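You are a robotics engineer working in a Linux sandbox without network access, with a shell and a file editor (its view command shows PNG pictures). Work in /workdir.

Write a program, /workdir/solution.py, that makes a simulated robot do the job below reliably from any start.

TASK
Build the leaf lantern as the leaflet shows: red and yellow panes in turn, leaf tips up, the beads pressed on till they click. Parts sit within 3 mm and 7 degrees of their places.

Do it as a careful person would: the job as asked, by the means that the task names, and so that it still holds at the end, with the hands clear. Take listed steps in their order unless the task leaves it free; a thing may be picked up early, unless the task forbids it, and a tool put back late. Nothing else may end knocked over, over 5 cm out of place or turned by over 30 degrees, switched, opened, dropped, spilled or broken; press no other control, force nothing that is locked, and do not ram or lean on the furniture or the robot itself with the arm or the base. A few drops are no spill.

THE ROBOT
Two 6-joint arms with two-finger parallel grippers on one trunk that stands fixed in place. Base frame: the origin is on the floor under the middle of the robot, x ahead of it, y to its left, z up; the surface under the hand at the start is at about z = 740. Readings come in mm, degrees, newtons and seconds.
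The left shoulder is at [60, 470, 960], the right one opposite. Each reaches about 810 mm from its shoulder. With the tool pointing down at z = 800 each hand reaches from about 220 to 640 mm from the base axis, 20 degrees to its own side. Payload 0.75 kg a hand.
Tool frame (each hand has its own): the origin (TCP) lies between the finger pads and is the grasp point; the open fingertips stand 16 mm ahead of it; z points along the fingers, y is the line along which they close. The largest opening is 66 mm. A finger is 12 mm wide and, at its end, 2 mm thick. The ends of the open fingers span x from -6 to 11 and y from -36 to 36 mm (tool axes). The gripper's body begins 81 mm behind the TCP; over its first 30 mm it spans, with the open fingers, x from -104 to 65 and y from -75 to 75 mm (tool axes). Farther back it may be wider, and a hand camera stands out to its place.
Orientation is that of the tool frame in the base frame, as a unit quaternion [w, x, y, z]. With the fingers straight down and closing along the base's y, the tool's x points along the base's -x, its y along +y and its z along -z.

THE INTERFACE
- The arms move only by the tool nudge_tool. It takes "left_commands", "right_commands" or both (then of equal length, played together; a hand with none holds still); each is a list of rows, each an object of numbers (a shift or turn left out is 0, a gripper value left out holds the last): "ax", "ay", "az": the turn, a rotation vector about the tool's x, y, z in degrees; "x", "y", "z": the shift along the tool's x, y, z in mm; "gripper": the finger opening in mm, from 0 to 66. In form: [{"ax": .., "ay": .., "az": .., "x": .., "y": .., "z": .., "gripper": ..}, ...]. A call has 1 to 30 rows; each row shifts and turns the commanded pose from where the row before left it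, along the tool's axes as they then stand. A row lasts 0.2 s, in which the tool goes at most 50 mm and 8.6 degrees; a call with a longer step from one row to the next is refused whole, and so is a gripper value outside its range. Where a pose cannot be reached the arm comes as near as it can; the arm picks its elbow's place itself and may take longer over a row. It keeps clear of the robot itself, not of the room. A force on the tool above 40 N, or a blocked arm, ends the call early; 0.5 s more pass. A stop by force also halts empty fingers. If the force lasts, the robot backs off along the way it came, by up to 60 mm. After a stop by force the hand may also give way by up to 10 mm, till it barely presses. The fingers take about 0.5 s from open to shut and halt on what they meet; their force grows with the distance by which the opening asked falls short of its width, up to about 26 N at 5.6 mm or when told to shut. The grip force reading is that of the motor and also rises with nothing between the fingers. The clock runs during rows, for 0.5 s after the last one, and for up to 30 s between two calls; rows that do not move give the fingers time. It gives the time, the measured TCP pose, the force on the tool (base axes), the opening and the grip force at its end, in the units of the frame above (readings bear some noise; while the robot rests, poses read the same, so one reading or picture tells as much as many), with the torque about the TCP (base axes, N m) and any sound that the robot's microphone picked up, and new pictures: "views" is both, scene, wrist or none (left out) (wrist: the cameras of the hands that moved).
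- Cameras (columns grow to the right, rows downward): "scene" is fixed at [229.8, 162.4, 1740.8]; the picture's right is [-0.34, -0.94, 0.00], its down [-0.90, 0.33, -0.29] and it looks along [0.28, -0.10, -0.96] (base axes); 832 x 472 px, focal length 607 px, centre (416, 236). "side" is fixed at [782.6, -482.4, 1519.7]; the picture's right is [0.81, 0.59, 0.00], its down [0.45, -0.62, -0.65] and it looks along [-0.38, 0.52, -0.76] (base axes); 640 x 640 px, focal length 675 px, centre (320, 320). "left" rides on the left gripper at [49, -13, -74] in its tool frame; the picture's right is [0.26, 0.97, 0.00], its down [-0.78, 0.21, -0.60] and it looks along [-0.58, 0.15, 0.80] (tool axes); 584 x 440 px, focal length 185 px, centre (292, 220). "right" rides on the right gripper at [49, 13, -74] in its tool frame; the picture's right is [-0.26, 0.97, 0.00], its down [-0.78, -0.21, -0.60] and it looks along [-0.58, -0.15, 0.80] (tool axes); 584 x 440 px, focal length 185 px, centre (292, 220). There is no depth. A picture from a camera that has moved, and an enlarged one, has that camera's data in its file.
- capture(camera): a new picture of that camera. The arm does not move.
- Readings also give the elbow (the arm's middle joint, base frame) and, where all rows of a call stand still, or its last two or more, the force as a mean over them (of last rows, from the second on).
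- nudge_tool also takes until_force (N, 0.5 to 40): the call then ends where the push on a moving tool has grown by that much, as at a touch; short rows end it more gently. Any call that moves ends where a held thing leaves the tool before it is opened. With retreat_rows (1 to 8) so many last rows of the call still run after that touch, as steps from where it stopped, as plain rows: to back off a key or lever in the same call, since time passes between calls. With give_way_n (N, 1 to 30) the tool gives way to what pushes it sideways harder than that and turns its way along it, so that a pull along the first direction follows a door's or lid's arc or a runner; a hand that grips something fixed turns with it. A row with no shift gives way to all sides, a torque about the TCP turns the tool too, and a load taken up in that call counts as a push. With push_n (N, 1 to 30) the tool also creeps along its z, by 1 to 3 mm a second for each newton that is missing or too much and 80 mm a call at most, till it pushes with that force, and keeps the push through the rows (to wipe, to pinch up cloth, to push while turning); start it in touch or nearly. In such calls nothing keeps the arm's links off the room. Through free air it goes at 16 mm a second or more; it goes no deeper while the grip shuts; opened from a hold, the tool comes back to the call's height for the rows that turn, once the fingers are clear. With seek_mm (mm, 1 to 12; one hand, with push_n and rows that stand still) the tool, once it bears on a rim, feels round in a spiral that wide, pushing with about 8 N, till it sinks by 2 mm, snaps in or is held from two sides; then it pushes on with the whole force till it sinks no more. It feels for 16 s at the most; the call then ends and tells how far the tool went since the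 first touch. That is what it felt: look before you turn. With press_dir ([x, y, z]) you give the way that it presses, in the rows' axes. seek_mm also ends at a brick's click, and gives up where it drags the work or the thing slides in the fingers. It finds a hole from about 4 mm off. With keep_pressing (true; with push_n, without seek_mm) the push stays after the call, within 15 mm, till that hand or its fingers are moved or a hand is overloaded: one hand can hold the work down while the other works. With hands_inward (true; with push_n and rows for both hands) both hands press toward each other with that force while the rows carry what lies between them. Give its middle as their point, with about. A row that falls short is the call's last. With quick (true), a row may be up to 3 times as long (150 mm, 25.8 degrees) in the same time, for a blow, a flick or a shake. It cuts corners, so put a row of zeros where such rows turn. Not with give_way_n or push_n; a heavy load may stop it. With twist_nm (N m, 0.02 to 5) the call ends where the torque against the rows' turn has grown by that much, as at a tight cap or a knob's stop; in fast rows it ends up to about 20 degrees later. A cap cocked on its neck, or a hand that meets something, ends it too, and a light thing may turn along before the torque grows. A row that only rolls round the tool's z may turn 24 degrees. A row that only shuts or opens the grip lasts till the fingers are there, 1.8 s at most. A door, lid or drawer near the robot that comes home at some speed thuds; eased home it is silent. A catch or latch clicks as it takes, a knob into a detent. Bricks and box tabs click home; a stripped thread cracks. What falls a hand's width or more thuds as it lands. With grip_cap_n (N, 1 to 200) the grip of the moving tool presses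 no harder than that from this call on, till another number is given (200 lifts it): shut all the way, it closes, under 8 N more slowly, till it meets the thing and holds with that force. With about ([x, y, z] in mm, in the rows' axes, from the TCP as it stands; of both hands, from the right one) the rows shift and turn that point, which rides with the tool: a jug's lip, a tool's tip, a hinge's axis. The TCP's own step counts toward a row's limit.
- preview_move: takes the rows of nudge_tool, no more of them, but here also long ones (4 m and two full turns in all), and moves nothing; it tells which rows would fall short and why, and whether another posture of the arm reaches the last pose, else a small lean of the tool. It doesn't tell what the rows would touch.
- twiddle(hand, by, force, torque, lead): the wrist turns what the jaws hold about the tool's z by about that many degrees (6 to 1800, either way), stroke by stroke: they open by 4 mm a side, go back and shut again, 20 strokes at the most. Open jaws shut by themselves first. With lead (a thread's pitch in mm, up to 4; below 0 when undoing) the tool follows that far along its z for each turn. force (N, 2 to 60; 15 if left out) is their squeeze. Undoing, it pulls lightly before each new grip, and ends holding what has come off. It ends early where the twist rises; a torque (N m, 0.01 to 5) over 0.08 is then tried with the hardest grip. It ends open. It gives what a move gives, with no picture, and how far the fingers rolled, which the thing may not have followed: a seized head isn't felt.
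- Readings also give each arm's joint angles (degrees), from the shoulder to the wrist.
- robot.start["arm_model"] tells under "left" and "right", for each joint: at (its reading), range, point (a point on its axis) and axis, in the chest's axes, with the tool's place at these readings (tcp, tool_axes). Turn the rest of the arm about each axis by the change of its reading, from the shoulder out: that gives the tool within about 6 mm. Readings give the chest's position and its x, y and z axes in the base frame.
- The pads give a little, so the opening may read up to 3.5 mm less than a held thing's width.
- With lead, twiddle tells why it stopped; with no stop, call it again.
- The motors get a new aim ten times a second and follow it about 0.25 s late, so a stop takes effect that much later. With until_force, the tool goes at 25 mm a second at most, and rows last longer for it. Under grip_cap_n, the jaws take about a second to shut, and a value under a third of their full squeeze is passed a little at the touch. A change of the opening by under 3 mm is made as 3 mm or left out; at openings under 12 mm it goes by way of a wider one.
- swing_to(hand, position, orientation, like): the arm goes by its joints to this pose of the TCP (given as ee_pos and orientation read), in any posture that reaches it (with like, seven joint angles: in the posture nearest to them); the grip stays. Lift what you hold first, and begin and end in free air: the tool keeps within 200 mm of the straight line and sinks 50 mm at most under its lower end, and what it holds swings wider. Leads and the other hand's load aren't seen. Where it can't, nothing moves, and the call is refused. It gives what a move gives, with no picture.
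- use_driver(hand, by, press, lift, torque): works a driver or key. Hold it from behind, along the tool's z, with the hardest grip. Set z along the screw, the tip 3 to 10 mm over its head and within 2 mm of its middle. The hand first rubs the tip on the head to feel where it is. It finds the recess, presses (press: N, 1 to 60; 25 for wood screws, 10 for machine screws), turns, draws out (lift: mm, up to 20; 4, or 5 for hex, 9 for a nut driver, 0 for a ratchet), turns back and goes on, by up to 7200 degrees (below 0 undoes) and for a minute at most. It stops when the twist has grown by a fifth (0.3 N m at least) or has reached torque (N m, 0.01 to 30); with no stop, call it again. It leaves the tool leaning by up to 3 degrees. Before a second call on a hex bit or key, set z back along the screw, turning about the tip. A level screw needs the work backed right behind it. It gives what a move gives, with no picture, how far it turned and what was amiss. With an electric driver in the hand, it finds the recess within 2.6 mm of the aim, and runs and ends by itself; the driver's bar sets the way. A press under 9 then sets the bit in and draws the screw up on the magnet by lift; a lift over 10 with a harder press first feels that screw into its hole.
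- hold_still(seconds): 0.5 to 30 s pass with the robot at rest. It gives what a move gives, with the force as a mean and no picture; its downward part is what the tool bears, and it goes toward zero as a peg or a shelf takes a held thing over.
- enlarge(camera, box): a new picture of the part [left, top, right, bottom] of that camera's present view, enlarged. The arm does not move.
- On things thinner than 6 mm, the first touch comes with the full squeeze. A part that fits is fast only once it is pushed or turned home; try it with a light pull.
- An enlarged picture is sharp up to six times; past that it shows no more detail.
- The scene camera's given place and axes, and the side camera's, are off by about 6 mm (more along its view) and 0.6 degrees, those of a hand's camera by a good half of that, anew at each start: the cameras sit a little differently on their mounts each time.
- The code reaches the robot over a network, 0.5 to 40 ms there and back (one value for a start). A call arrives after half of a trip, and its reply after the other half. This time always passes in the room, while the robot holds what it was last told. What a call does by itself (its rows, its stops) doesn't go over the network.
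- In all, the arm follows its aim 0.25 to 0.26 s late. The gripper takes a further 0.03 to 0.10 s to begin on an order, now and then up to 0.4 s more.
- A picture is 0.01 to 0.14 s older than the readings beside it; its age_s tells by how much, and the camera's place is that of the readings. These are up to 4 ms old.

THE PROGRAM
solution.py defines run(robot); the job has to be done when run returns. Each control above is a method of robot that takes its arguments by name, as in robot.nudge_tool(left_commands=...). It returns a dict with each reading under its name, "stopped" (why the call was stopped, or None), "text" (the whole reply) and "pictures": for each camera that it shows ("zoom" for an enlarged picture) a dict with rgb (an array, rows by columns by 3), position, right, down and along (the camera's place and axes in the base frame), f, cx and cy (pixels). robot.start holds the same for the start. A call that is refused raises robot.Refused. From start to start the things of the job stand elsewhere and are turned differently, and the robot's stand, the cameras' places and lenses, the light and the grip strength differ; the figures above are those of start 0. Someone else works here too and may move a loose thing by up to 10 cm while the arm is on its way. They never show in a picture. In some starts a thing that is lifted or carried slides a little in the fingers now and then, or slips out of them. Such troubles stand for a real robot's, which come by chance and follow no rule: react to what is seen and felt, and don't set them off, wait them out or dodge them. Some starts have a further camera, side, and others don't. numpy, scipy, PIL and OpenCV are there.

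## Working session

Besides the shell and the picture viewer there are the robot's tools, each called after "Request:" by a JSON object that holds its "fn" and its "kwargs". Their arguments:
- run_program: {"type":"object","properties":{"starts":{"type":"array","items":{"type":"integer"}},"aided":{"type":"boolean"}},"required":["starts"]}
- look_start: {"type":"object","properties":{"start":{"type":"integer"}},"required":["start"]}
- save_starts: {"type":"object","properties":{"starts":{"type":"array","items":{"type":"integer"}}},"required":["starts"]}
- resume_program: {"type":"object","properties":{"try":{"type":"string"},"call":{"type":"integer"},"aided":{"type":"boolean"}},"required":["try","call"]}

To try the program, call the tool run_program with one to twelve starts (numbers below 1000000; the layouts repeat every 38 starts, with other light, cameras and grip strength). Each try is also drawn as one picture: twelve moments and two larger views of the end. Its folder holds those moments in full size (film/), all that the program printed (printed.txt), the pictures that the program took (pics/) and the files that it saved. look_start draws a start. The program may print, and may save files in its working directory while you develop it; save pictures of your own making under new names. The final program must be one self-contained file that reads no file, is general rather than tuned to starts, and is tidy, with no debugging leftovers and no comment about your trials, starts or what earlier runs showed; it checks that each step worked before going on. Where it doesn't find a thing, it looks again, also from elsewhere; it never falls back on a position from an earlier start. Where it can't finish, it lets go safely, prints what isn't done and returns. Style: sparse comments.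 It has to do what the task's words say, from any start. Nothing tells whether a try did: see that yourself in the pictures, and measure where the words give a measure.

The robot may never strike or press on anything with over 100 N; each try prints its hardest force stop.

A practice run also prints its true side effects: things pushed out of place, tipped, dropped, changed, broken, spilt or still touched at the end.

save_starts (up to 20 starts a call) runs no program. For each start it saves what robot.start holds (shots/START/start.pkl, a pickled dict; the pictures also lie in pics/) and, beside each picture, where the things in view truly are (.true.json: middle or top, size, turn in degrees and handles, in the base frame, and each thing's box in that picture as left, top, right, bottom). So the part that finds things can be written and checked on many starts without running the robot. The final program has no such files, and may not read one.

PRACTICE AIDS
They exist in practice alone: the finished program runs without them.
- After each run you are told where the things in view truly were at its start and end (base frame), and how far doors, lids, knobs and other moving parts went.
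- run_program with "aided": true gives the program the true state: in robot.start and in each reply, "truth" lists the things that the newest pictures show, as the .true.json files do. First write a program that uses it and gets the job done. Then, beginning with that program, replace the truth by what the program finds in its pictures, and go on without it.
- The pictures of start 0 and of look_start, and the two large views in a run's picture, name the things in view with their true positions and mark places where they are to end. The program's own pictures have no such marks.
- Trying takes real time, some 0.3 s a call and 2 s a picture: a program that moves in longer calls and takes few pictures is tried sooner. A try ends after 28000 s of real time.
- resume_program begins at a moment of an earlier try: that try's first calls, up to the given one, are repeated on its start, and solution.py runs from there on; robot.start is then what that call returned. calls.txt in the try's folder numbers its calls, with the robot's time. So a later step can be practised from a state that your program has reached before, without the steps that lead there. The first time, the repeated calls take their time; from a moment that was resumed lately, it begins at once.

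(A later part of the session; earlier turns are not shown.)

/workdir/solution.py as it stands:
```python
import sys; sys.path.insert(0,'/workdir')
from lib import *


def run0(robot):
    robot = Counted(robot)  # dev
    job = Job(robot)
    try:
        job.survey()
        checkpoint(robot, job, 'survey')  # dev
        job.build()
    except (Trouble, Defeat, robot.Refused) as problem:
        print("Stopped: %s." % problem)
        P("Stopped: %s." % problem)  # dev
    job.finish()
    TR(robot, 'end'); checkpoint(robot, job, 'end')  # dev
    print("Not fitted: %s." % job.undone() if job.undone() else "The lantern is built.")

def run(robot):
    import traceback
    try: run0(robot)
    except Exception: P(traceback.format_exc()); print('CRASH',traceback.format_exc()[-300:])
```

```bash
cd /workdir; sed -n 330,560p src/i_job.py; cat src/z_main.py; cat build.py lib.py
```

```text
                self.feel_lantern(self.look(watcher, corners(self.lantern())))
            if kind is PANE and watcher:
                views += self.watch(watcher, np.r_[corners([thing]), apply(pose, block((-10, 10), (-42, 42), (40, 108)))])
            self.feel_hold(arm, views)
            TR(arm.robot)  # dev

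        error = lambda: gap(self.base.T @ place, arm.pose @ arm.hold) / DEG  # dev
        self.travel(arm, tool(handling.clear + 5))
        watcher = self.post_watcher(arm, pose)
        measure()
        self.settle(arm, tool(handling.clear), arm.hold[:3, 3], (1, 2, 1))
        probe, aside = min(handling.entry, 8), np.zeros(2)
        arm.heard.clear()
        for attempt in range(8):
            self.line(arm, tool(handling.entry + 4, aside), step=6)
            measure()
            off = self.settle(arm, tool(handling.entry + 3, aside), arm.hold[:3, 3], (0.45, 1.2, 0.7))
            P('  hover', error(), round(off, 2))  # dev
            self.line(arm, tool(handling.entry - probe, aside), step=4, free=False)
            P('  probe', error(), arm.force)  # dev
            measure()
            P('  seen', error())  # dev
            miss = apply(thing.T, foot) - apply(self.base.T @ place, foot)
            entered = miss[:, 2].max() < handling.entry - probe / 2 + 0.5 and np.linalg.norm(miss[:, :2].mean(0)) < 3.5
            if entered or kind is BEAD and arm.clicked():
                seat = seating(arm, arm.held(3), kind, self.base.T @ place, Obstacles(self.bench.fixed + self.bench.solids(thing)))
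                break
            aside = ring(0.5 + attempt * 0.12, 0, 1, 137 * attempt)[0, :2] * (attempt > 0)
        else:
            seat = None
        if not seat:
            self.line(arm, tool(handling.clear), step=8, free=False)
            raise Trouble("the %s does not go in" % kind.name)
        if kind is BEAD:
            self.press(thing, arm, tool(0))
        else:
            self.line(arm, tool(seat[1] - 1), step=10, free=False)
        P('  home', error(), arm.force, seat[1])  # dev
        thing.T, thing.slot = self.base.T @ place, self.slot
        self.let_go(arm, grasp)
        if kind is BEAD: self.look(arm); TR(arm.robot)  # dev
        if kind is not BEAD:
            self.check(thing, self.watch(watcher or arm, np.r_[corners([thing]), corners([thing]) + (0, 0, 15)], thing), seat[1])

    def press(self, bead, arm, home):
        """Press a bead on its pin, ever harder, till it clicks."""
        aside = np.zeros(2)
        for force in (1, 3, 5, 8, 11, 15, 20, None):
            if arm.clicked():
                break
            q = arm.reachable(shift(*aside) @ home, 3, 2)
            if force is None or q is None:
                self.line(arm, raised(home, HANDLING[BEAD].clear), step=6, free=False)
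                raise Trouble("a bead does not click")
            self.moved(arm, arm.press(q, bead.middle, -EZ * force))
            off = bead.middle - apply(home @ arm.hold, BEAD.middle)
            P('  press', force, off, arm.force, arm.heard)  # dev
            aside -= 0.7 * off[:2]

    def check(self, part, views, drop):
        """See that a part which was let go sits in its place."""
        kind, sights = part.kind, []
        for more in (True, True, False):
            there = self.bench.refit(part, views, (0.7, 0.7, 0.5), (0.7, 0.7, 1))
            found = self.bench.refit(part, views, (2.5, 2.5, 2.5 + drop / 2), (3, 3, 3))
            astray = found.share > there.share + 0.08 and apart(kind, part.T, found.T) > 3
            P('  check', gap(part.T, found.T) / DEG, round(there.share, 2), round(found.share, 2), there.count); TR(self.arms[0].robot)  # dev
            if views: SHOW('check', views, [Thing(kind, found.T)], self.bench.solids(part))  # dev
            if there.count > 15 and there.share > 0.4 and not astray:
                return
            pts = apply(part.T, kind.middle + 0.5 * (kind.points - kind.middle))
            if more and (arm := self.go_see(pts, FAR, unlike(sights, 35))):
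                views = views + self.watch(arm, corners([part]), part)
                sights.append(unit(arm.pose[:3, 3] - part.middle))
        if there.count > 15 and max(there.share, found.share) < 0.25:
            part.slot = None
            raise Lost(part, "is not in its place")
        if astray:
            part.sunk = max(0, part.T[2, 3] + HANDLING[kind].entry - found.T[2, 3])
            part.T, part.slot = found.T, None
            raise Trouble("the %s is not home" % kind.name)

    # ------------------------------------------------------------ the steps of the leaflet

    def open_slots(self, kind):
        return sorted(set(range(len(SLOTS[kind]))) - {part.slot for part in self.bench.all(kind)})

    def next_slot(self, kind):
        """The open slot that would suffer most from being left to the last, unless its best pane is still hemmed in."""
        def cost(k, others):
            obstacles = Obstacles(self.bench.fixed + self.bench.solids() + [
                s for j in others if j != k for s in Thing(kind, self.base.T @ SLOTS[kind][j]).solids])
            best = 99
            for grasp in sorted(HANDLING[kind].grasps, key=lambda g: g.cost):
                for arm in self.arms if grasp.cost < best else ():
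                    best = min(best, (fitting(arm, grasp, kind, self.base.T @ SLOTS[kind][k], obstacles) or [99])[0])
            return best

        @functools.cache
        def regret(k):
            loose = self.loose(kind, k)
            found = loose and self.plan(loose, kind, k)
            return found[2] - self.match(loose, [j for j in slots if j % 2 == k % 2]) if found else 99

        slots = self.open_slots(kind)
        if len(slots) == 1:
            return slots[0]
        order = sorted(slots, key=lambda k: 0.99 * cost(k, ()) - cost(k, slots))
        for k in order:
            if kind is not PANE or regret(k) < 4:
                return k
        return min(order, key=regret)

    def loose(self, kind, slot):
        things = [t for t in self.bench.all(kind, self.colours[slot] if kind is PANE else None) if t.slot is None]
        return [t for t in things if t.sunk] or things

    def match(self, panes, slots):
        """The least cost of bringing these panes to these slots."""
        return min((sum(self.costs.get(pair, 10) for pair in zip(order, slots)) for order in itertools.permutations(panes)))

    def lay_out(self):
        """Reckon what each pane would cost in each slot, and choose which slots are to be the red ones."""
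        panes, bench = self.bench.all(PANE), copy.copy(self.bench)
        for pane, k in itertools.product(panes, range(6)):
            bench.things = [t for t in self.bench.things if t is pane or t not in panes]
            found = best_route(bench, self.arms, {pane: 0}, self.base.T @ SLOTS[PANE][k], collections.Counter())
            self.costs[pane, k] = found[2] if found else 80
        reds, yellows = self.bench.all(PANE, "red"), self.bench.all(PANE, "yellow")
        first = min((0, 1), key=lambda k: self.match(reds, range(k, 6, 2)) + self.match(yellows, range(1 - k, 6, 2)))
        self.colours = ["red" if k % 2 == first else "yellow" for k in range(6)]

    def plan(self, loose, kind, slot):
        others = [k for k in self.open_slots(PANE) if k != slot and k % 2 == slot % 2]
        things = {thing: self.match([t for t in loose if t is not thing], others) if kind is PANE else 0 for thing in loose}
        return best_route(self.bench, self.arms, things, self.base.T @ SLOTS[kind][slot], self.failures)

    def advance(self, kind):
        """Plan from the present state, and take the plan's first step."""
        if self.lost:
            thing, self.lost = self.lost, None
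            self.search(thing.kind, thing.middle)
        loose = self.loose(kind, self.slot)
        if not loose or not self.bench.all(BASE):
            self.failures["search"] += 1
            if self.failures["search"] > 2:
                raise Defeat("a %s was not found" % (BASE if loose else kind).name)
            return self.search(BASE if loose else kind)
        found = self.plan(loose, kind, self.slot)
        if not found:
            raise Defeat("the hands have no way to fit a " + kind.name)
        thing, steps, cost = found
        P(kind.name, self.slot, 'from', thing.T[:3, 3], round(cost, 1), [(s.verb, s.arm.side[0], s.grasp.name, s.grasp.slack) for s in steps])  # dev
        if not thing.sure:
            return self.examine(thing)
        for step in steps[:2 if steps[0].verb == "offer" else 1]:
            try:
                getattr(self, step.verb)(thing, *step[1:])
            except Lost:
                raise
            except Trouble:
                self.failures[step.verb, step.arm, step.grasp.name] += 1
                raise

    def fill(self, kind):
        """Fit one part of a kind, going on from whatever happens."""
        self.failures.clear()
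        self.slot, last = self.next_slot(kind), "too many steps"
        for _ in range(30):
            try:
                self.advance(kind)
            except Trouble as trouble:
                last = str(trouble)
                P('  TROUBLE', last); TR(self.arms[0].robot); checkpoint(self.arms[0].robot, self, 'trouble')  # dev
                if isinstance(trouble, Lost) and trouble.thing in self.bench.things:
                    self.lost = trouble.thing
                    self.bench.things.remove(self.lost)
            if self.slot not in self.open_slots(kind):
                return
        raise Defeat(last)

    def build(self):
        for kind in SLOTS:
            if kind is PANE:
                self.lay_out()
            if kind is BEAD and len(self.bench.all(BEAD)) < 6:
                self.search(BEAD)
            while self.open_slots(kind):
                self.fill(kind)
                checkpoint(self.arms[0].robot, self, '%s %d' % (kind.name, self.slot))  # dev

    def put_down(self, arm):
        thing, grasp = arm.thing, arm.held(2)
        obstacles = Obstacles(self.bench.fixed + self.bench.solids(thing))
        for T in [thing.origin, *rests(self.bench, self.arms, thing)]:
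            if found := taking(arm, grasp, thing.kind, T, obstacles, 15):
                return self.rest(thing, arm, grasp, found[1])
        self.line(arm, raised(arm.pose, -corners([thing])[:, 2].min()), step=8, free=False, until_force=12)
        self.let_go(arm, grasp)

    def finish(self):
        """Empty both hands and take them clear of the work."""
        for arm in sorted(self.arms, key=lambda arm: not arm.thing) * 2:
            try:
                if arm.thing:
                    self.put_down(arm)
                if not arm.parked:
                    self.park(arm)
            except Trouble as trouble:
                print("While clearing the hands, %s." % trouble)

    def undone(self):
        counts = {kind: len(self.open_slots(kind) if self.bench else SLOTS[kind]) for kind in SLOTS}
        return ", ".join("%d x %s" % (count, kind.name) for kind, count in counts.items() if count)


def run(robot):
    robot = Counted(robot)  # dev
    job = Job(robot)
    try:
        job.survey()
        checkpoint(robot, job, 'survey')  # dev
        job.build()
    except (Trouble, Defeat, robot.Refused) as problem:
        print("Stopped: %s." % problem)
        P("Stopped: %s." % problem)  # dev
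    job.finish()
    TR(robot, 'end'); checkpoint(robot, job, 'end')  # dev
    print("Not fitted: %s." % job.undone() if job.undone() else "The lantern is built.")
import glob,sys,re,shutil,os
mode=sys.argv[1] if len(sys.argv)>1 else ''
if mode=='dev':
    s="import sys; sys.path.insert(0,'/workdir')\nfrom lib import *\n"+open('src/z_main.py').read()
    s=s.replace('def run(robot):','def run0(robot):')+"""
def run(robot):
    import traceback
    try: run0(robot)
    except Exception: P(traceback.format_exc()); print('CRASH',traceback.format_exc()[-300:])
"""
else:
    s=''.join(l for f in sorted(glob.glob('src/[a-z]_*.py')) for l in open(f) if not l.rstrip().endswith('# dev'))
open('solution.py','w').write(s); compile(s,'solution.py','exec'); print(len(s.splitlines()),'lines')
import glob as _g, pickle, time, sys
for _f in sorted(_g.glob('/workdir/src/[a-y]_*.py')): exec(compile(open(_f).read(),_f,'exec'))
np.set_printoptions(precision=2, suppress=True, linewidth=190)
import json
from PIL import Image
def loadpic(path):
    d=json.load(open(path[:-4]+'.json')); d['rgb']=np.array(Image.open(path).convert('RGB')); return d

import os
TIMES={}
class Counted:
    """dev wrapper: counts calls, keeps last truth"""
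    def __init__(s,robot,n=0):
        s._r=robot; s.n=n; s.start=robot.start; s.Refused=robot.Refused; s.truth={}
    def __getattr__(s,k):
        f=getattr(s._r,k)
        def g(**kw):
            s.n+=1
            t=time.time(); r=f(**kw); x=TIMES.setdefault(k[:3],[0,0]); x[0]+=1; x[1]+=time.time()-t
            if isinstance(r,dict) and r.get('truth'): s.last_truth=r['truth']
            return r
        return g
_out=None
def P(*a):
    global _out
    if _out is None: _out=open('log.txt','w')
    print(*a,file=_out,flush=True)
DEG=np.r_[1,1,1,RAD,RAD,RAD]
import io
class _Pk(pickle.Pickler):
    def persistent_id(s,o):
        if isinstance(o,Counted): return 'robot'
        if isinstance(o,Kind): return 'K'+o.name
        if isinstance(o,Hand): return 'H'+('left' if o.body[-1].middle[1]<0 else 'right')
    def reducer_override(s,o):
        if isinstance(o,type) and o.__name__ in globals() and globals()[o.__name__] is o: return _cls,(o.__name__,)
        return NotImplemented
def _cls(n): return globals()[n]
_n=[0]
def SHOW(name,views,things,blockers):
    v=views[-1]; _n[0]+=1; os.makedirs('show',exist_ok=True); fn='show/%03d_%s_%s'%(_n[0],name,things[-1].kind.name[:4])
    cv2.imwrite(fn+'.jpg',overlay(v,things,blockers)[...,::-1],[1,92]); print('    #%d'%_n[0],file=_out)
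    if KEEP: pickle.dump(([dict(rgb=cv2.imencode('.png',w.rgb)[1],**{k:x for k,x in w.__dict__.items() if k not in('rgb','smooth')}) for w in views],[(t.kind.name,t.T) for t in things],[(s.points,T) for s,T in blockers]),open(fn+'.pkl','wb'))
KEEP=True
MOVES=[]
def loadshow(fn):
    V,TH,BL=pickle.load(open(fn,'rb')); out=[]
    for d in V:
        v=View.__new__(View); v.__dict__.update(d); v.rgb=cv2.imdecode(d['rgb'],1); v.smooth=cv2.GaussianBlur(v.rgb,(0,0),0.7); out.append(v)
    K={k.name:k for k in (BASE,POST,ROOF,LIGHT,PANE,BEAD)}
    return out,[Thing(K[n],T) for n,T in TH],[(Solid(p),T) for p,T in BL]
def ODD(r):
    o=[l for l in r['text'].split('\n') if l.strip() and not l.startswith(('t:','left_','right_','chest','left joints','right joints','truth'))]
    if o or r['stopped']: P('  !!',r['stopped'],' | '.join(o)[:300])
def checkpoint(robot,state,name=''):
    with open('ck_%04d.pkl'%robot.n,'wb') as f: _Pk(f).dump(state)
    pickle.dump(MOVES,open('moves.pkl','wb')); P('checkpoint',robot.n,name,'cpu',round(time.process_time()),{k:(v[0],round(v[1]/v[0],2)) for k,v in TIMES.items()})
def restore(robot,path):
    class U(pickle.Unpickler):
        def persistent_load(s,pid): return robot if pid=='robot' else _H[pid[1:]] if pid[0]=='H' else {k.name:k for k in (BASE,POST,ROOF,LIGHT,PANE,BEAD,RACK,STAND)}[pid[1:]]
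    return U(open(path,'rb')).load()
def box(c,s): return np.array(list(itertools.product(*[(c[i]-s[i],c[i]+s[i]) for i in range(3)])))
def aim(a,eye,target,prefer=None):
    """dev: tool pose whose camera at eye looks roughly at target"""
    best=None
    z0=unit(np.array(target,float)-eye)
    for dx in (0,-15,15,-30,30):
      for roll in range(0,360,10):
        x=unit(np.cross(z0,EZ) if abs(z0[2])<0.95 else np.cross(z0,EX)); C=frame(np.c_[x,np.cross(z0,x),z0],eye)@turn(EZ,roll)@turn(EX,dx)
        T=C@inv(a.cal.lens()); q=a.reachable(T)
        if q is None: continue
        low=apply(T,np.r_[box((0,0,-40),(15,45,56)),box((-20,0,-110),(85,75,30))])[:,2].min()
        c=abs(dx)*0.02+abs(q[3])+abs(q[5])*0.5+max(0,30-low)*0.2+(prefer(T) if prefer else 0)
        if best is None or c<best[0]: best=c,T,low
    return best[1]
def loadviews(run):
    out=[]
    for d in pickle.load(open(run+'/views.pkl','rb')):
        v=View.__new__(View); v.__dict__.update(d); out.append(v)
        if not hasattr(v,'smooth'):
            v.free=True; v.smooth=cv2.GaussianBlur(v.rgb,(0,0),0.7); v.balance(np.array([0,0,4.6])); v.mask(_H[v.side].seen_solids(v.tool,v.width))
    return out
def rectify(v,T,xr,yr,S,grid=None,gamma=1.0):
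    """dev: picture of the plane z=0 of frame T; x to the right, y up"""
    a,b=np.meshgrid(np.arange(xr[0],xr[1],1/S),np.arange(yr[1],yr[0],-1/S))
    px=v.project(apply(T,np.stack([a,b,0*a],-1))).astype(np.float32)
    im=cv2.remap((255*(v.rgb/255.)**gamma).astype(np.uint8),px[...,0],px[...,1],cv2.INTER_CUBIC)
    if grid:
        o=im.copy()
        for k in np.arange(math.ceil(xr[0]/grid)*grid,xr[1],grid):
            u=int(round((k-xr[0])*S)); cv2.line(o,(u,0),(u,9999),(0,255,255) if k else (255,0,0),1); cv2.putText(im,'%g'%k,(u,12),0,0.38,(255,0,255)); cv2.putText(o,'%g'%k,(u,12),0,0.38,(255,0,255))
        for k in np.arange(math.ceil(yr[0]/grid)*grid,yr[1],grid):
            u=int(round((yr[1]-k)*S)); cv2.line(o,(0,u),(9999,u),(0,255,255) if k else (255,0,0),1); cv2.putText(im,'%g'%k,(0,u),0,0.38,(255,0,255)); cv2.putText(o,'%g'%k,(0,u),0,0.38,(255,0,255))
        im=cv2.addWeighted(im,0.55,o,0.45,0)
    return im
def side_of(v,T):
    """dev: frame whose xy plane holds T's z axis (as y) and faces the camera"""
    eye=apply(inv(T),v.T[:3,3]); n=unit(np.array([eye[0],eye[1],0])); return T@frame(np.c_[np.cross(EZ,n),EZ,n])
def odd(a): return [l for l in a.heard.split('\n') if not l.startswith(('t:','left_','right_','chest','left joints','right joints')) and 'chest axes' not in l]
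_H={k:Hand(k) for k in ('left','right')}
def overlay(v,things,blockers=(),S=1,crop=None):
    """dev: outline points drawn on the picture"""
    im=cv2.resize(v.rgb,None,fx=S,fy=S,interpolation=cv2.INTER_CUBIC)
    at,n,c=outline(v,things,list(blockers)); px=(v.project(at)+0.5)*S-0.5
    for p in px: cv2.circle(im,tuple((p*16).astype(int).tolist()),12,(0,255,255),-1,cv2.LINE_AA,4)
    if crop is not None and len(px):
        lo=np.maximum(px.min(0)-crop,0).astype(int); hi=(px.max(0)+crop).astype(int); im=im[lo[1]:hi[1],lo[0]:hi[0]]
    return np.ascontiguousarray(im)
_TB={}
def TR(robot,tag=''):
    """dev: true state of the parts in the lantern, relative to the base"""
    t=getattr(robot,'__dict__',{}).get('last_truth') or []
    for x in t:
        if x['name']=='lantern base': _TB['b']=x
    if 'b' not in _TB: return
    b=_TB['b']; c=np.array(b['centre']); out=['base %d,%d/%d/%d'%(*c[:2],b['yaw'],b['tilt'])]
    for x in t:
        d=np.array(x['centre'])-c; r=np.hypot(*d[:2]); a=math.degrees(math.atan2(d[1],d[0]))
        if r<90 and x is not b and 'light' not in x['name']:
            out.append('%s@%d r%d z%d t%d'%(x['name'].split()[-1][:2],round(a)%360,round(r),x['foot_top_z'][0]-749,x['tilt']))
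    P('   T',tag,' | '.join(sorted(out)))
```

```bash
cd /workdir; grep -n '^bead 1 from \[373.85' runs/024_start38/log.txt; awk '/^bead 1 from \[373.85/{f=1} f' runs/024_start38/log.txt | cut -c1-260 | head -120
```

```text
824:bead 1 from [373.85  10.96  19.09] 0.8 [('fit', 'l', ((0, 0, 7.9), 0, 0), 1)]
bead 1 from [373.85  10.96  19.09] 0.8 [('fit', 'l', ((0, 0, 7.9), 0, 0), 1)]
  lantern [ 0.24  0.16  0.12 -0.    0.    0.17] 0.63 225 True
    #231
  hold bead [-0.19 -0.03  0.2   0.06  0.15 -0.01] 0.63 0.64 84 2
    #232
   T  base 529,91/-90/0 | be@210 r61 z125 t0 | pa@0 r54 z29 t0 | pa@120 r53 z29 t0 | pa@181 r53 z29 t0 | pa@241 r54 z29 t0 | pa@301 r54 z29 t0 | pa@60 r53 z29 t0 | po@150 r62 z16 t0 | po@210 r61 z16 t0 | po@271 r62 z16 t0 | po@30 r62 z16 t0 | po@331 r62 z16 t0
  lantern [-0.05  0.02  0.1  -0.   -0.    0.01] 0.66 217 True
    #233
  hold bead [-0.01 -0.    0.08  0.11 -0.08 -0.02] 0.61 0.61 83 2
    #234
   T  base 529,91/-90/0 | be@210 r61 z125 t0 | pa@0 r54 z29 t0 | pa@120 r53 z29 t0 | pa@181 r53 z29 t0 | pa@241 r54 z29 t0 | pa@301 r54 z29 t0 | pa@60 r53 z29 t0 | po@150 r62 z16 t0 | po@210 r61 z16 t0 | po@271 r62 z16 t0 | po@30 r62 z16 t0 | po@331 r62 z16 t0
  hover [ 0.21  0.35 11.66  0.16  0.11  0.28] 0.92
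  probe [ 0.14 -0.02  5.22  0.06 -0.13  0.05] [ 8.7 -5.4 -0.1]
  lantern [ 0.05  0.04  0.09 -0.   -0.   -0.02] 0.66 219 True
    #235
  hold bead [-0.05  0.    0.05  0.07  0.03 -0.03] 0.62 0.63 85 2
    #236
   T  base 529,91/-90/0 | be@210 r61 z125 t0 | pa@0 r54 z29 t0 | pa@120 r53 z29 t0 | pa@181 r53 z29 t0 | pa@241 r54 z29 t0 | pa@301 r54 z29 t0 | pa@60 r53 z29 t0 | po@150 r62 z16 t0 | po@210 r61 z16 t0 | po@271 r62 z16 t0 | po@30 r62 z16 t0 | po@331 r62 z16 t0
  seen [ 0.01 -0.01  5.38  0.02 -0.15  0.09]
  press 1 [ 0.41 -0.07  1.77] [ 4.31 -2.77  1.21] []
  press 3 [-0.64  0.17  0.79] [-1.31  1.65  5.8 ] []
  press 5 [-0.43  0.06  0.49] [ 0.57 -0.21 10.08] []
  press 8 [-0.    0.27 -0.53] [ 0.59 -0.75 12.29] []
  press 11 [-1.91  1.24 -4.75] [-3.95  3.14 11.4 ] []
  press 15 [-0.93  0.26 -4.94] [-5.03  3.55 14.98] []
  press 20 [-0.69  0.06 -5.04] [-1.79  1.38 19.8 ] []
  TROUBLE a bead does not click
   T  base 529,91/-90/0 | be@210 r61 z125 t0 | pa@1 r54 z29 t0 | pa@120 r53 z29 t0 | pa@181 r53 z29 t0 | pa@241 r54 z29 t0 | pa@301 r54 z29 t0 | pa@61 r54 z29 t0 | po@150 r62 z16 t0 | po@210 r61 z16 t0 | po@271 r62 z16 t0 | po@31 r63 z16 t0 | po@331 r62 z16 t0
checkpoint 1067 trouble cpu 189 {'swi': (4, 0.7), 'nud': (651, 2.09), 'cap': (219, 0.62), 'enl': (193, 0.54)}
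bead 1 from [517.36 162.15 142.36] 2.7 [('fit', 'l', ((0, 0, 7.9), 0, 0), 1)]
  lantern [ 0.15  0.15  0.09 -0.   -0.    0.1 ] 0.64 205 True
    #237
  hold bead [-0.4   0.04 -5.03 -0.09 -2.11 -0.05] 0.64 0.64 61 2
    #238
   T  base 529,91/-90/0 | be@210 r61 z125 t0 | pa@1 r54 z29 t0 | pa@120 r53 z29 t0 | pa@181 r53 z29 t0 | pa@241 r54 z29 t0 | pa@301 r54 z29 t0 | pa@61 r54 z29 t0 | po@150 r62 z16 t0 | po@210 r61 z16 t0 | po@271 r62 z16 t0 | po@31 r63 z16 t0 | po@331 r62 z16 t0
  lantern [-0.02  0.03  0.07 -0.   -0.    0.06] 0.65 204 True
    #239
  hold bead [ 0.07 -0.07 -0.21  0.03  0.16 -0.01] 0.53 0.53 62 2
    #240
   T  base 529,91/-90/0 | be@210 r61 z125 t0 | pa@1 r54 z29 t0 | pa@120 r53 z29 t0 | pa@181 r53 z29 t0 | pa@241 r54 z29 t0 | pa@301 r54 z29 t0 | pa@61 r54 z29 t0 | po@150 r62 z16 t0 | po@210 r61 z16 t0 | po@271 r62 z16 t0 | po@31 r63 z16 t0 | po@331 r62 z16 t0
  hover [ 0.03 -0.2  10.46  0.09 -0.11 -0.03] 1.29
  probe [-1.01 -0.11  0.75  0.16  0.03  0.06] [-7.5  4.6  1.5]
  lantern [-0.26 -0.15  0.06 -0.01 -0.01  0.14] 0.63 213 True
    #241
  hold bead [ 0.13  0.01 -0.19 -0.04 -0.1  -0.01] 0.59 0.59 63 2
    #242
   T  base 529,91/-90/0 | be@210 r61 z125 t0 | pa@1 r54 z29 t0 | pa@120 r53 z29 t0 | pa@181 r54 z29 t0 | pa@241 r54 z29 t0 | pa@301 r54 z29 t0 | pa@61 r54 z29 t0 | po@150 r62 z16 t0 | po@210 r61 z16 t0 | po@271 r62 z16 t0 | po@31 r63 z16 t0 | po@331 r62 z16 t0
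  seen [-0.92 -0.17  1.02  0.18 -0.13 -0.12]
  TROUBLE the bead does not go in
   T  base 529,91/-90/0 | be@210 r61 z125 t0 | pa@1 r54 z29 t0 | pa@120 r53 z29 t0 | pa@181 r53 z29 t0 | pa@241 r54 z29 t0 | pa@301 r54 z29 t0 | pa@61 r54 z29 t0 | po@150 r62 z16 t0 | po@210 r61 z16 t0 | po@271 r62 z16 t0 | po@31 r63 z16 t0 | po@331 r62 z16 t0
checkpoint 1087 trouble cpu 190 {'swi': (4, 0.7), 'nud': (665, 2.07), 'cap': (222, 0.62), 'enl': (196, 0.54)}
Stopped: the hands have no way to fit a bead.
  !! stopped in row 4 (left hand): the force on the tool changed by as much as was asked; the commanded pose now lies on the row's line, as far along as the tool got stopped in row 4 (left hand): the force on the tool changed by as much as was asked; the comma
  !! stopped in row 3 (left hand): the force on the tool changed by as much as was asked; the commanded pose now lies on the row's line, as far along as the tool got stopped in row 3 (left hand): the force on the tool changed by as much as was asked; the comma
   T end base 529,91/-90/0 | be@210 r61 z125 t0 | pa@1 r54 z29 t0 | pa@120 r53 z29 t0 | pa@181 r53 z29 t0 | pa@241 r54 z29 t0 | pa@301 r54 z29 t0 | pa@61 r54 z29 t0 | po@150 r62 z16 t0 | po@210 r61 z16 t0 | po@271 r62 z16 t0 | po@31 r63 z16 t0 | po@331 r62 z16
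checkpoint 1091 end cpu 193 {'swi': (6, 1.18), 'nud': (667, 2.08), 'cap': (222, 0.62), 'enl': (196, 0.54)}
```

```bash
cd /workdir; for s in 38 46 53 83 85; do echo "=== $s"; grep -E '^bead .*\[\(.fit|  grip|  press|TROUBLE a|TROUBLE the bead|  home' runs/024_start$s/log.txt | awk '/^bead/{f=1} f' | cut -c1-120 | head -70; done
```

```text
=== 38
bead 5 from [ 361.68 -231.79   14.51] 3.4 [('fit', 'r', ((0, 0, 7.9), 0, 60), 1)]
  press 1 [-1.52  0.26  1.01] [-5.81 -4.26  1.4 ] []
  press 3 [-1.35  0.81  0.72] [-1.19 -1.39  6.43] []
  press 5 [-0.77  0.53  0.69] [-0.21 -0.79  9.28] []
  press 8 [-1.43 -0.11 -0.02] [-4.66 -4.27 13.09] []
  press 11 [-0.62 -1.28 -2.57] [ 1.63  0.49 15.77] ['heard: snap']
  home [-0.77 -1.29 -2.57 -0.08  1.06  0.53] [ 1.63  0.49 15.77] 0
  grip right 14.3 1.09 [-0.45 -0.79  0.09 -0.18 -0.63 -0.04]
bead 4 from [ 636.9  -237.87   14.98] 2.2 [('fit', 'r', ((0, 0, 7.9), 0, 30), 1)]
  press 1 [-1.56  0.97  4.75] [2.79 3.17 1.18] []
  press 3 [-1.4  -0.71  0.7 ] [-1.43 -2.36  5.21] []
  press 5 [-1.26 -1.35  0.34] [-5.52 -6.03  6.98] []
  press 8 [-1.37 -1.88  0.01] [-3.96 -4.97 10.62] []
  press 11 [-1.01 -2.04 -1.08] [ 0.66 -0.61 14.62] []
  press 15 [ 0.09 -1.53 -2.03] [ 3.43  3.05 19.47] ['heard: snap']
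  home [-0.09 -1.66 -2.02 -0.9   1.33  0.01] [ 3.43  3.05 19.47] 0
  grip right 14.3 1.08 [ 0.68 -0.89  0.23  0.6   0.42  0.31]
  grip left 14.5 0.5 [-0.29 -0.19  0.59  0.15 -0.17  0.03]
bead 0 from [373.53  10.61  18.27] 1.2 [('fit', 'l', ((0, 0, 7.9), 0, 15), 1)]
  press 1 [-0.56  0.73  1.39] [ 1.6  -1.11  3.44] []
  press 3 [-0.26  0.51  0.88] [-1.4   1.78  4.79] []
  press 5 [-0.75  0.87  0.88] [ 3.02 -1.5  10.19] []
  press 8 [-1.66  1.23 -1.61] [-3.8   3.11 10.65] []
  press 11 [-2.12  1.72 -6.37] [-5.64  3.99 11.1 ] []
  press 15 [-1.32  1.31 -6.74] [-5.57  4.48 14.88] []
  press 20 [-1.09  1.29 -7.15] [ 5.72 -3.   23.46] ['heard: snap']
  home [-1.31  1.48 -7.14  1.35  1.56  0.27] [ 5.72 -3.   23.46] 0
  grip right 14.5 1.09 [ 0.73  0.55 -0.15 -0.35 -0.21  0.27]
bead 3 from [ 565.8  -205.6    15.47] 1.6 [('fit', 'r', ((0, 0, 7.9), 0, 30), 1)]
  press 1 [-0.4   0.32  0.62] [5.86 6.62 6.66] []
  press 3 [-0.28  0.03  0.41] [ 2.95  3.44 10.17] []
  press 5 [-1.44 -1.41 -0.41] [-2.69 -3.56 10.45] []
  press 8 [-2.28 -2.74 -1.21] [ 0.58  0.21 12.14] []
  press 11 [-1.98 -1.71 -1.9 ] [-4.17 -5.6  14.59] []
  press 15 [-1.03 -2.41 -2.76] [-4.34 -6.26 17.78] ['heard: snap']
  home [-1.22 -2.61 -2.75 -1.45  1.37  0.31] [-4.34 -6.26 17.78] 0
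  grip right 14.5 1.11 [ 0.62 -0.76 -0.44  0.14  0.25 -0.02]
  grip left 14.5 0.85 [-0.58 -0.53 -0.5   0.52  0.03  0.32]
bead 1 from [373.85  10.96  19.09] 0.8 [('fit', 'l', ((0, 0, 7.9), 0, 0), 1)]
  press 1 [ 0.41 -0.07  1.77] [ 4.31 -2.77  1.21] []
  press 3 [-0.64  0.17  0.79] [-1.31  1.65  5.8 ] []
  press 5 [-0.43  0.06  0.49] [ 0.57 -0.21 10.08] []
  press 8 [-0.    0.27 -0.53] [ 0.59 -0.75 12.29] []
  press 11 [-1.91  1.24 -4.75] [-3.95  3.14 11.4 ] []
  press 15 [-0.93  0.26 -4.94] [-5.03  3.55 14.98] []
  press 20 [-0.69  0.06 -5.04] [-1.79  1.38 19.8 ] []
  TROUBLE a bead does not click
bead 1 from [517.36 162.15 142.36] 2.7 [('fit', 'l', ((0, 0, 7.9), 0, 0), 1)]
  TROUBLE the bead does not go in
=== 46
bead 0 from [373.42  12.36  18.29] 2.7 [('fit', 'l', ((0, 0, 7.9), 0, 45), 1)]
  press 1 [ 2.02 -1.22  1.18] [ 4.14 -3.87  4.99] []
  press 3 [0.11 0.21 0.92] [ 4.89 -4.11  9.69] []
  press 5 [-1.08  1.4   0.9 ] [ 4.69 -3.38 11.99] []
  press 8 [-2.8   1.81  0.27] [ 1.79 -1.31 13.76] ['heard: snap']
  home [-2.88  1.86  0.27  0.37  0.59 -0.16] [ 1.79 -1.31 13.76] 0
  grip right 14.0 0.3 [-0.16 -0.17 -0.2   0.23  0.17 -0.1 ]
bead 5 from [ 651.67 -291.89   13.32] 2.2 [('fit', 'r', ((0, 0, 7.9), 0, 30), 1)]
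  press 1 [0.35 0.67 0.15] [6.81 5.26 5.92] []
  press 3 [-0.07 -0.05 -0.27] [0.76 0.41 9.13] []
  press 5 [-0.87 -1.23 -0.39] [-0.62 -0.77 11.19] []
  press 8 [-1.78 -1.46 -1.12] [ 4.42  2.29 11.81] ['heard: snap']
  home [-1.87 -1.52 -1.12 -0.47  0.62  0.02] [ 4.42  2.29 11.81] 0
  grip right 14.0 0.98 [ 0.09  0.9   0.09 -0.36  0.26  0.07]
bead 1 from [ 471.71 -216.94   14.99] 2.6 [('fit', 'r', ((0, 0, 7.9), 0, 45), 1)]
  press 1 [-0.75 -0.31  1.73] [-0.62 -0.87  0.45] []
  press 3 [-0.29 -1.4   1.12] [-2.83 -3.62  5.72] []
  press 5 [-0.61 -1.38  0.8 ] [-2.25 -3.51  9.69] []
  press 8 [-1.09 -1.88 -0.13] [-1.55 -2.26 12.83] ['heard: snap']
  home [-1.14 -1.98 -0.13 -0.74  0.37 -0.42] [-1.55 -2.26 12.83] 0
  TROUBLE the bead is not where it was
  grip right 14.4 1.04 [-0.48 -0.73 -0.34 -0.16  0.02  0.17]
bead 2 from [ 567.08 -160.28   13.98] 2.0 [('fit', 'r', ((0, 0, 7.9), 0, 30), 1)]
  TROUBLE the bead does not go in
=== 53
bead 5 from [507.01 -34.6   17.27] 2.9 [('fit', 'l', ((0, 0, 7.9), 0, 45), 1)]
  press 1 [0.78 0.14 0.92] [ 0.56 -0.63  3.57] []
  press 3 [0.24 0.28 0.6 ] [ 0.57 -0.17  7.4 ] []
  press 5 [0.56 0.67 0.3 ] [ 2.83 -2.75 13.78] []
  press 8 [0.15 0.38 0.28] [ 0.71  0.18 13.83] []
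  press 11 [-0.72  0.59 -0.65] [ 4.71 -2.34 16.03] ['heard: snap']
  home [-0.69  0.6  -0.65  0.14 -0.22 -0.15] [ 4.71 -2.34 16.03] 0
=== 83
bead 5 from [299.79 -79.83  18.26] 1.6 [('fit', 'l', ((0, 0, 7.9), 0, 15), 1)]
  press 1 [ 1.22 -0.55  0.82] [ 5.25 -4.91  5.97] []
  press 3 [0.25 0.18 0.6 ] [ 4.34 -4.15 10.21] []
  press 5 [-1.17  1.44  0.63] [-4.74  4.65  7.24] []
  press 8 [-1.31  1.48  0.14] [ 2.47 -1.9  12.94] []
  press 11 [-1.66  2.18 -1.91] [-4.13  4.2  12.54] []
  press 15 [-0.97  0.98 -2.6 ] [-4.81  3.8  16.15] ['heard: snap']
  home [-1.08  1.1  -2.6   0.84  0.83 -0.28] [-4.81  3.8  16.15] 0
  grip left 14.4 0.97 [-0.85  0.15  0.05 -0.54 -0.15 -0.06]
bead 4 from [344.01 -77.1   21.82] 1.3 [('fit', 'l', ((0, 0, 7.9), 0, 15), 1)]
  press 1 [ 1.1  -0.52  3.13] [ 3.03 -3.3   1.22] []
  press 3 [-0.26  1.19  0.96] [-1.45  1.42  7.54] []
  press 5 [-0.85  0.99  0.56] [ 0.39 -0.44 11.55] []
  press 8 [-1.09  0.99  0.06] [-0.87  1.13 12.09] []
  press 11 [-1.93  2.22 -1.08] [-0.43  0.2  13.49] []
  press 15 [-1.91  2.23 -2.74] [-3.43  3.85 15.31] []
  press 20 [-1.63  1.37 -3.23] [-2.1   2.58 20.16] ['heard: snap']
  home [-1.8   1.55 -3.23  1.31  1.2  -0.21] [-2.1   2.58 20.16] 0
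  grip right 14.4 0.63 [ 0.3   0.44  0.25 -0.22 -0.14 -0.18]
  TROUBLE the bead is not where it was
  grip left 14.2 0.67 [-0.36  0.47  0.33 -0.31 -0.11 -0.01]
bead 0 from [362.04 -30.62  17.01] 1.1 [('fit', 'l', ((0, 0, 7.9), 0, 15), 1)]
  press 1 [ 0.4  -0.07  1.03] [ 0.92 -0.62  1.28] []
  press 3 [ 0.42 -0.5   0.51] [ 3.77 -1.75 10.15] []
  press 5 [-0.92  1.05 -0.99] [ 5.43 -3.7  14.13] []
  press 8 [-2.77  2.34 -1.13] [-3.86  2.89 10.29] []
  press 11 [-1.64  1.24 -2.5 ] [-2.29  2.28 13.77] []
  press 15 [-1.59  2.06 -3.98] [-2.92  2.34 15.58] ['heard: snap']
  home [-1.73  2.19 -3.98  0.94  1.05  0.17] [-2.92  2.34 15.58] 0
  grip right 14.2 0.83 [-0.66  0.08  0.28 -0.14 -0.14  0.31]
bead 3 from [ 312.18 -217.57   17.01] 1.7 [('fit', 'r', ((0, 0, 7.9), 0, 30), 1)]
  press 1 [-0.99  1.45  0.78] [3.68 4.41 6.03] []
  press 3 [-0.93  0.36  0.96] [ 3.85  5.67 11.17] []
  press 5 [-1.58 -0.86  0.26] [ 0.38  1.3  12.95] []
  press 8 [-1.92 -3.01 -0.11] [-2.59 -3.07 13.6 ] []
  press 11 [-2.18 -3.92 -1.51] [-0.62 -0.65 16.02] ['heard: snap']
  home [-2.26 -4.03 -1.5  -0.8   0.58  0.33] [-0.62 -0.65 16.02] 0
  grip right 14.4 0.69 [-0.31  0.26 -0.45  0.08 -0.02  0.32]
bead 2 from [ 314.66 -311.73   13.83] 3.3 [('fit', 'r', ((0, 0, 7.9), 0, 60), 1)]
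  press 1 [0.63 0.63 0.87] [2.07 6.8  6.35] []
  press 3 [-0.01 -0.74  1.15] [ 2.62  5.57 11.62] []
  press 5 [ 0.06 -2.08  0.9 ] [ 0.24  0.76 13.11] []
  press 8 [ 0.22 -1.31  0.3 ] [-1.49 -4.99 14.86] ['heard: snap']
  home [ 0.29 -1.39  0.3  -0.61 -0.53  0.11] [-1.49 -4.99 14.86] 0
  grip right 14.2 0.82 [-0.31  0.67  0.64 -0.1   0.05  0.3 ]
  grip left 14.2 0.75 [-0.47 -0.07  0.43 -0.41 -0.35 -0.11]
bead 1 from [329.42  -0.62  26.22] 4.4 [('fit', 'l', ((0, 0, 7.9), 0, -45), 1)]
  press 1 [-0.35 -1.08  2.36] [ 3.47 -0.12  5.93] []
  press 3 [-0.15 -1.15  2.24] [0.56 0.35 6.85] []
  press 5 [ 0.13 -1.06  1.83] [ 0.59 -0.19 11.46] []
  press 8 [ 0.25 -0.69 -0.29] [ 0.18 -0.12 13.14] ['heard: snap']
  home [ 0.21 -0.71 -0.29 -0.15  0.22  0.34] [ 0.18 -0.12 13.14] 0
=== 85
bead 5 from [ 298.93 -104.07   19.68] 1.1 [('fit', 'l', ((0, 0, 7.9), 0, 15), 1)]
  press 1 [ 0.44 -0.55  0.72] [ 3.63 -4.77  5.8 ] []
  press 3 [-0.42  0.1   0.52] [ 5.83 -6.72 10.78] []
  press 5 [-1.06  0.64  0.36] [ 5.47 -6.84 14.19] []
  press 8 [-2.12  2.13  0.49] [-0.04 -0.28 11.74] []
  press 11 [-1.85  1.99 -0.48] [-4.16  4.3  13.21] ['heard: snap']
  home [-1.95  2.06 -0.48  0.52  0.71 -0.13] [-4.16  4.3  13.21] 0
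  grip right 14.1 0.57 [ 0.31 -0.01  0.51  0.08  0.14 -0.05]
bead 4 from [ 543.32 -213.28   18.24] 0.9 [('fit', 'r', ((0, 0, 7.9), 0, 15), 1)]
  press 1 [ 0.62 -0.44  0.78] [1.81 1.39 3.3 ] []
  press 3 [ 0.6  -0.4   0.61] [1.89 2.18 9.79] []
  press 5 [-0.68 -1.88 -0.24] [ 2.24  2.51 10.82] ['heard: snap']
  home [-0.71 -1.91 -0.24 -0.24  0.2   0.12] [ 2.24  2.51 10.82] 0
  grip left 13.9 0.85 [-0.06  0.29 -0.02 -0.62  0.57  0.14]
bead 0 from [ 291.48 -147.42   16.52] 1.8 [('fit', 'l', ((0, 0, 7.9), 0, 30), 1)]
  press 1 [0.41 0.25 0.51] [ 1.46 -1.18  2.83] []
  press 3 [0.22 0.43 0.22] [ 2.43 -2.43  8.94] []
  press 5 [-0.36  0.69  0.11] [ 3.8  -3.52 12.99] []
  press 8 [-2.12  1.55 -0.87] [ 3.83 -3.46 15.32] ['heard: snap']
  home [-2.22  1.6  -0.87  0.35  0.72 -0.2 ] [ 3.83 -3.46 15.32] 0
  grip right 14.1 0.81 [ 0.64  0.27  0.52 -0.05  0.09  0.13]
bead 3 from [ 447.85 -156.19   17.26] 0.9 [('fit', 'r', ((0, 0, 7.9), 0, 0), 1)]
  press 1 [0.27 1.1  1.33] [4.67 6.25 7.34] []
  press 3 [0.02 0.82 1.05] [ 3.1   4.61 10.94] []
  press 5 [-1.08 -1.05  1.15] [-2.5  -3.95  8.7 ] []
  press 8 [-0.36 -0.49  0.16] [ 4.19  5.36 16.58] ['heard: snap']
  home [-0.35 -0.47  0.16  0.15 -0.07 -0.1 ] [ 4.19  5.36 16.58] 0
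  grip right 14.2 1.13 [-0.42 -0.98  0.07  0.49 -0.04 -0.03]
bead 2 from [ 371.82 -245.03   17.9 ] 1.6 [('fit', 'r', ((0, 0, 7.9), 0, 15), 1)]
  press 1 [-0.14  0.4   0.69] [4.56 7.34 7.43] []
  press 3 [-0.35 -0.11  0.49] [ 4.71  6.47 11.41] []
  press 5 [-0.63 -0.94  0.1 ] [ 3.44  5.26 13.87] []
  press 8 [-1.39 -2.2  -0.76] [ 1.03  0.94 13.22] ['heard: snap']
  home [-1.44 -2.27 -0.76 -0.48  0.35  0.02] [ 1.03  0.94 13.22] 0
  grip right 13.9 0.68 [-0.06  0.44  0.42  0.14 -0.13 -0.04]
bead 1 from [ 323.96 -283.3    16.82] 1.9 [('fit', 'r', ((0, 0, 7.9), 0, 30), 1)]
  press 1 [0.43 0.21 0.48] [5.   7.42 6.89] []
  press 3 [ 0.55 -0.32  0.34] [ 4.04  5.62 10.99] []
  press 5 [-0.69 -1.85 -0.44] [ 1.18  1.73 10.52] ['heard: snap']
  home [-0.71 -1.89 -0.44 -0.26  0.13 -0.15] [ 1.18  1.73 10.52] 0
```

```bash
cd /workdir; awk '/^bead 2 from \[ 576.85/{f=1} f' runs/024_start46/log.txt | cut -c1-200 | grep -v '^    #' | head -70
```

```text
bead 2 from [ 576.85 -217.34    0.  ] 3.2 [('take', 'r', ((0, 0, 7.9), 0, 30), 0), ('fit', 'r', ((0, 0, 7.9), 0, 30), 0)]
  examine [ 573.9  -215.63   11.69] 0 0.08 0.43
  TROUBLE the bead is not where it was
   T  base 530,-8/-90/0 | pa@0 r54 z29 t0 | pa@120 r54 z29 t0 | pa@180 r54 z29 t0 | pa@239 r54 z29 t0 | pa@299 r54 z29 t0 | pa@60 r54 z29 t0 | po@150 r62 z16 t0 | po@210 r62 z16 t0 | po@270 r62 z16 t0
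checkpoint 942 trouble cpu 122 {'swi': (2, 0.42), 'nud': (572, 2.22), 'cap': (195, 0.67), 'enl': (173, 0.58)}
   cand bead 567.0 -158.0 0.65 [ 567.86 -159.16    0.  ] 0 0.53 200
  search bead []
   T  base 530,-8/-90/0 | pa@0 r54 z29 t0 | pa@120 r54 z29 t0 | pa@180 r54 z29 t0 | pa@239 r54 z29 t0 | pa@299 r54 z29 t0 | pa@60 r54 z29 t0 | po@150 r62 z16 t0 | po@210 r62 z16 t0 | po@270 r62 z16 t0
bead 2 from [ 567.86 -159.16    0.  ] 3.2 [('take', 'r', ((0, 0, 7.9), 0, 30), 0), ('fit', 'r', ((0, 0, 7.9), 0, 30), 0)]
  examine [ 567.63 -158.96    7.9 ] 0 0.54 0.5
bead 2 from [ 567.63 -158.96    0.  ] 3.2 [('take', 'r', ((0, 0, 7.9), 0, 30), 0), ('fit', 'r', ((0, 0, 7.9), 0, 30), 0)]
  locate bead [-0.02 -0.26  0.02  0.29 -0.25 -2.17] 0.55 188 True
  locate bead [-0.13 -0.11  0.02  0.15 -0.14  0.07] 0.55 180 True
  grip right 14.4 1.04 [-0.48 -0.73 -0.34 -0.16  0.02  0.17]
  hold bead [-1.45 -0.15 -1.12 -0.03  0.29  0.06] 0.33 0.34 62 2
bead 2 from [ 567.08 -160.28   13.98] 2.0 [('fit', 'r', ((0, 0, 7.9), 0, 30), 1)]
  lantern [ 0.18 -0.09  0.04 -0.01  0.    0.46] 0.59 355 True
  hold bead [-0.32 -0.18  0.3  -0.01 -1.31  0.05] 0.59 0.61 56 2
   T  base 530,-8/-90/0 | be@150 r61 z145 t0 | pa@0 r54 z29 t0 | pa@120 r54 z29 t0 | pa@180 r54 z29 t0 | pa@239 r54 z29 t0 | pa@299 r54 z29 t0 | pa@60 r54 z29 t0 | po@150 r62 z16 t0 | po@210 r62 z16 t
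  lantern [ 0.1  -0.04 -0.01 -0.   -0.   -0.04] 0.63 291 True
  hold bead [-0.03 -0.04  0.07 -0.02 -0.35  0.03] 0.52 0.47 56 2
   T  base 530,-8/-90/0 | be@151 r63 z137 t2 | pa@0 r54 z29 t0 | pa@120 r54 z29 t0 | pa@180 r54 z29 t0 | pa@239 r54 z29 t0 | pa@299 r54 z29 t0 | pa@60 r54 z29 t0 | po@150 r62 z16 t0 | po@210 r62 z16 t
  hover [-0.11  0.01 13.1  -0.05 -0.28 -0.1 ] 0.91
  probe [-0.63 -1.2   1.74 -0.07  0.16 -0.11] [-1.  -0.4  3. ]
  lantern [ 0.03 -0.09 -0.04  0.01  0.    0.03] 0.63 261 True
  hold bead [-1.33 -0.18 -5.39 -0.12  2.38  0.53] 0.29 0.29 60 2
   T  base 530,-8/-90/0 | be@151 r62 z126 t2 | pa@0 r54 z29 t0 | pa@120 r54 z29 t0 | pa@180 r54 z29 t0 | pa@239 r54 z29 t0 | pa@299 r54 z29 t0 | pa@60 r54 z29 t0 | po@150 r62 z16 t1 | po@210 r62 z16 t
  seen [-1.93 -2.63  6.95 -1.45  2.03 -0.51]
  lantern [-0.14  0.04  0.01 -0.    0.    0.09] 0.63 268 True
  hold bead [-7.69 -0.09 -6.6   0.    2.23  0.01] 1.0 1.0 14 2
   T  base 530,-8/-90/0 | be@148 r62 z131 t0 | pa@0 r54 z29 t0 | pa@120 r54 z29 t0 | pa@180 r54 z29 t0 | pa@239 r54 z29 t0 | pa@299 r54 z29 t0 | pa@60 r54 z29 t0 | po@149 r63 z16 t0 | po@210 r62 z16 t
  hover [ 0.7   0.91 16.16 -0.11 -0.52 -0.57] 3.47
  probe [ 2.76  3.68 15.38  1.38 -1.31  0.17] [ 1.8  3.5 13. ]
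  lantern [ 0.32  0.84  0.05 -0.02  0.   -0.73] 0.54 289 True
  hold bead [-0.08  0.03 -0.01  0.01 -0.03 -0.03] 1.0 1.0 13 2
   T  base 530,-8/-90/0 | be@147 r62 z125 t5 | pa@1 r54 z29 t0 | pa@118 r55 z29 t1 | pa@178 r53 z29 t1 | pa@239 r52 z29 t1 | pa@299 r53 z29 t0 | pa@60 r54 z29 t1 | po@148 r62 z16 t2 | po@208 r61 z16 t
  seen [ 1.73  2.16 15.54  1.39 -1.41  0.99]
  lantern [-0.28 -0.48 -0.02  0.   -0.   -0.23] 0.56 298 True
  hold bead [ 0.   -0.01 -0.01 -0.   -0.01  0.01] 1.0 1.0 12 2
   T  base 530,-8/-90/0 | be@149 r63 z126 t3 | pa@0 r54 z29 t0 | pa@118 r55 z29 t0 | pa@179 r54 z29 t0 | pa@239 r54 z29 t0 | pa@299 r53 z29 t0 | pa@60 r54 z29 t0 | po@149 r63 z16 t0 | po@210 r62 z16 t
  hover [ 0.54  0.65 16.38  0.36 -0.45 -0.28] 3.65
  probe [ 1.81  3.47 15.59  1.37 -1.22 -0.03] [-1.1 -1.9 13.9]
  lantern [ 0.21  0.8   0.04 -0.02  0.   -0.03] 0.52 287 True
  hold bead [-0.04  0.01 -0.01  0.   -0.02 -0.01] 1.0 1.0 13 2
   T  base 530,-8/-90/0 | be@147 r64 z125 t4 | pa@1 r54 z29 t0 | pa@118 r55 z29 t1 | pa@178 r53 z29 t1 | pa@239 r52 z29 t1 | pa@299 r53 z29 t1 | pa@60 r56 z29 t1 | po@147 r63 z16 t2 | po@208 r61 z16 t
  seen [ 1.39  2.47 15.55  1.44 -1.25  0.02]
  lantern [-0.09 -0.65 -0.01  0.   -0.   -0.13] 0.58 292 True
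  hold bead [ 0.   -0.01 -0.01 -0.01 -0.01  0.01] 1.0 1.0 12 2
   T  base 530,-8/-90/0 | be@148 r62 z126 t3 | pa@1 r54 z29 t0 | pa@118 r55 z29 t0 | pa@178 r54 z29 t0 | pa@239 r54 z29 t0 | pa@299 r53 z29 t0 | pa@60 r54 z29 t0 | po@148 r62 z16 t1 | po@209 r62 z16 t
  !! None heard: snap
  hover [ 0.53 -0.06 14.87 -0.05 -0.53 -0.21] 2.39
  probe [ 2.85  3.26 14.76  0.99 -1.11 -0.07] [-1.6 -1.3 14.4]
  lantern [ 0.63  0.72  0.03 -0.01  0.   -0.14] 0.45 284 True
  hold bead [-0.46 -0.01 -0.3   0.    0.08 -0.  ] 1.0 1.0 14 2
   T  base 530,-8/-90/0 | be@146 r63 z125 t1 | pa@1 r54 z29 t1 | pa@117 r55 z29 t1 | pa@178 r53 z29 t1 | pa@239 r52 z29 t2 | pa@301 r52 z29 t1 | pa@60 r56 z29 t1 | po@147 r62 z16 t2 | po@209 r60 z16 t
  seen [ 1.97  2.54 15.36  0.97 -1.08  0.14]
  TROUBLE the bead does not go in
   T  base 530,-8/-90/0 | be@146 r63 z125 t1 | pa@0 r54 z29 t0 | pa@118 r55 z29 t1 | pa@178 r53 z29 t1 | pa@239 r52 z29 t1 | pa@300 r53 z29 t0 | pa@59 r55 z29 t1 | po@148 r62 z16 t2 | po@208 r61 z16 t
checkpoint 1023 trouble cpu 130 {'swi': (2, 0.42), 'nud': (622, 2.25), 'cap': (212, 0.66), 'enl': (187, 0.58)}
Stopped: the hands have no way to fit a bead.
  !! stopped in row 5 (right hand): the force on the tool changed by as much as was asked; the commanded pose now lies on the row's line, as far along as the tool got heard: pop, pop | stopped in row 
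  !! None heard: snap
  !! stopped in row 3 (right hand): the force on the tool changed by as much as was asked; the commanded pose now lies on the row's line, as far along as the tool got heard: pop | stopped in row 3 (ri
   T end base 530,-7/-91/0 | be@142 r61 z127 t2 | pa@0 r55 z29 t2 | pa@116 r55 z29 t4 | pa@177 r52 z29 t3 | pa@239 r51 z29 t3 | pa@301 r52 z29 t2 | pa@58 r57 z29 t3 | po@146 r61 z16 t5 | po@208 r60 z1
checkpoint 1027 end cpu 133 {'swi': (4, 1.3), 'nud': (624, 2.27), 'cap': (212, 0.66), 'enl': (187, 0.58)}
```

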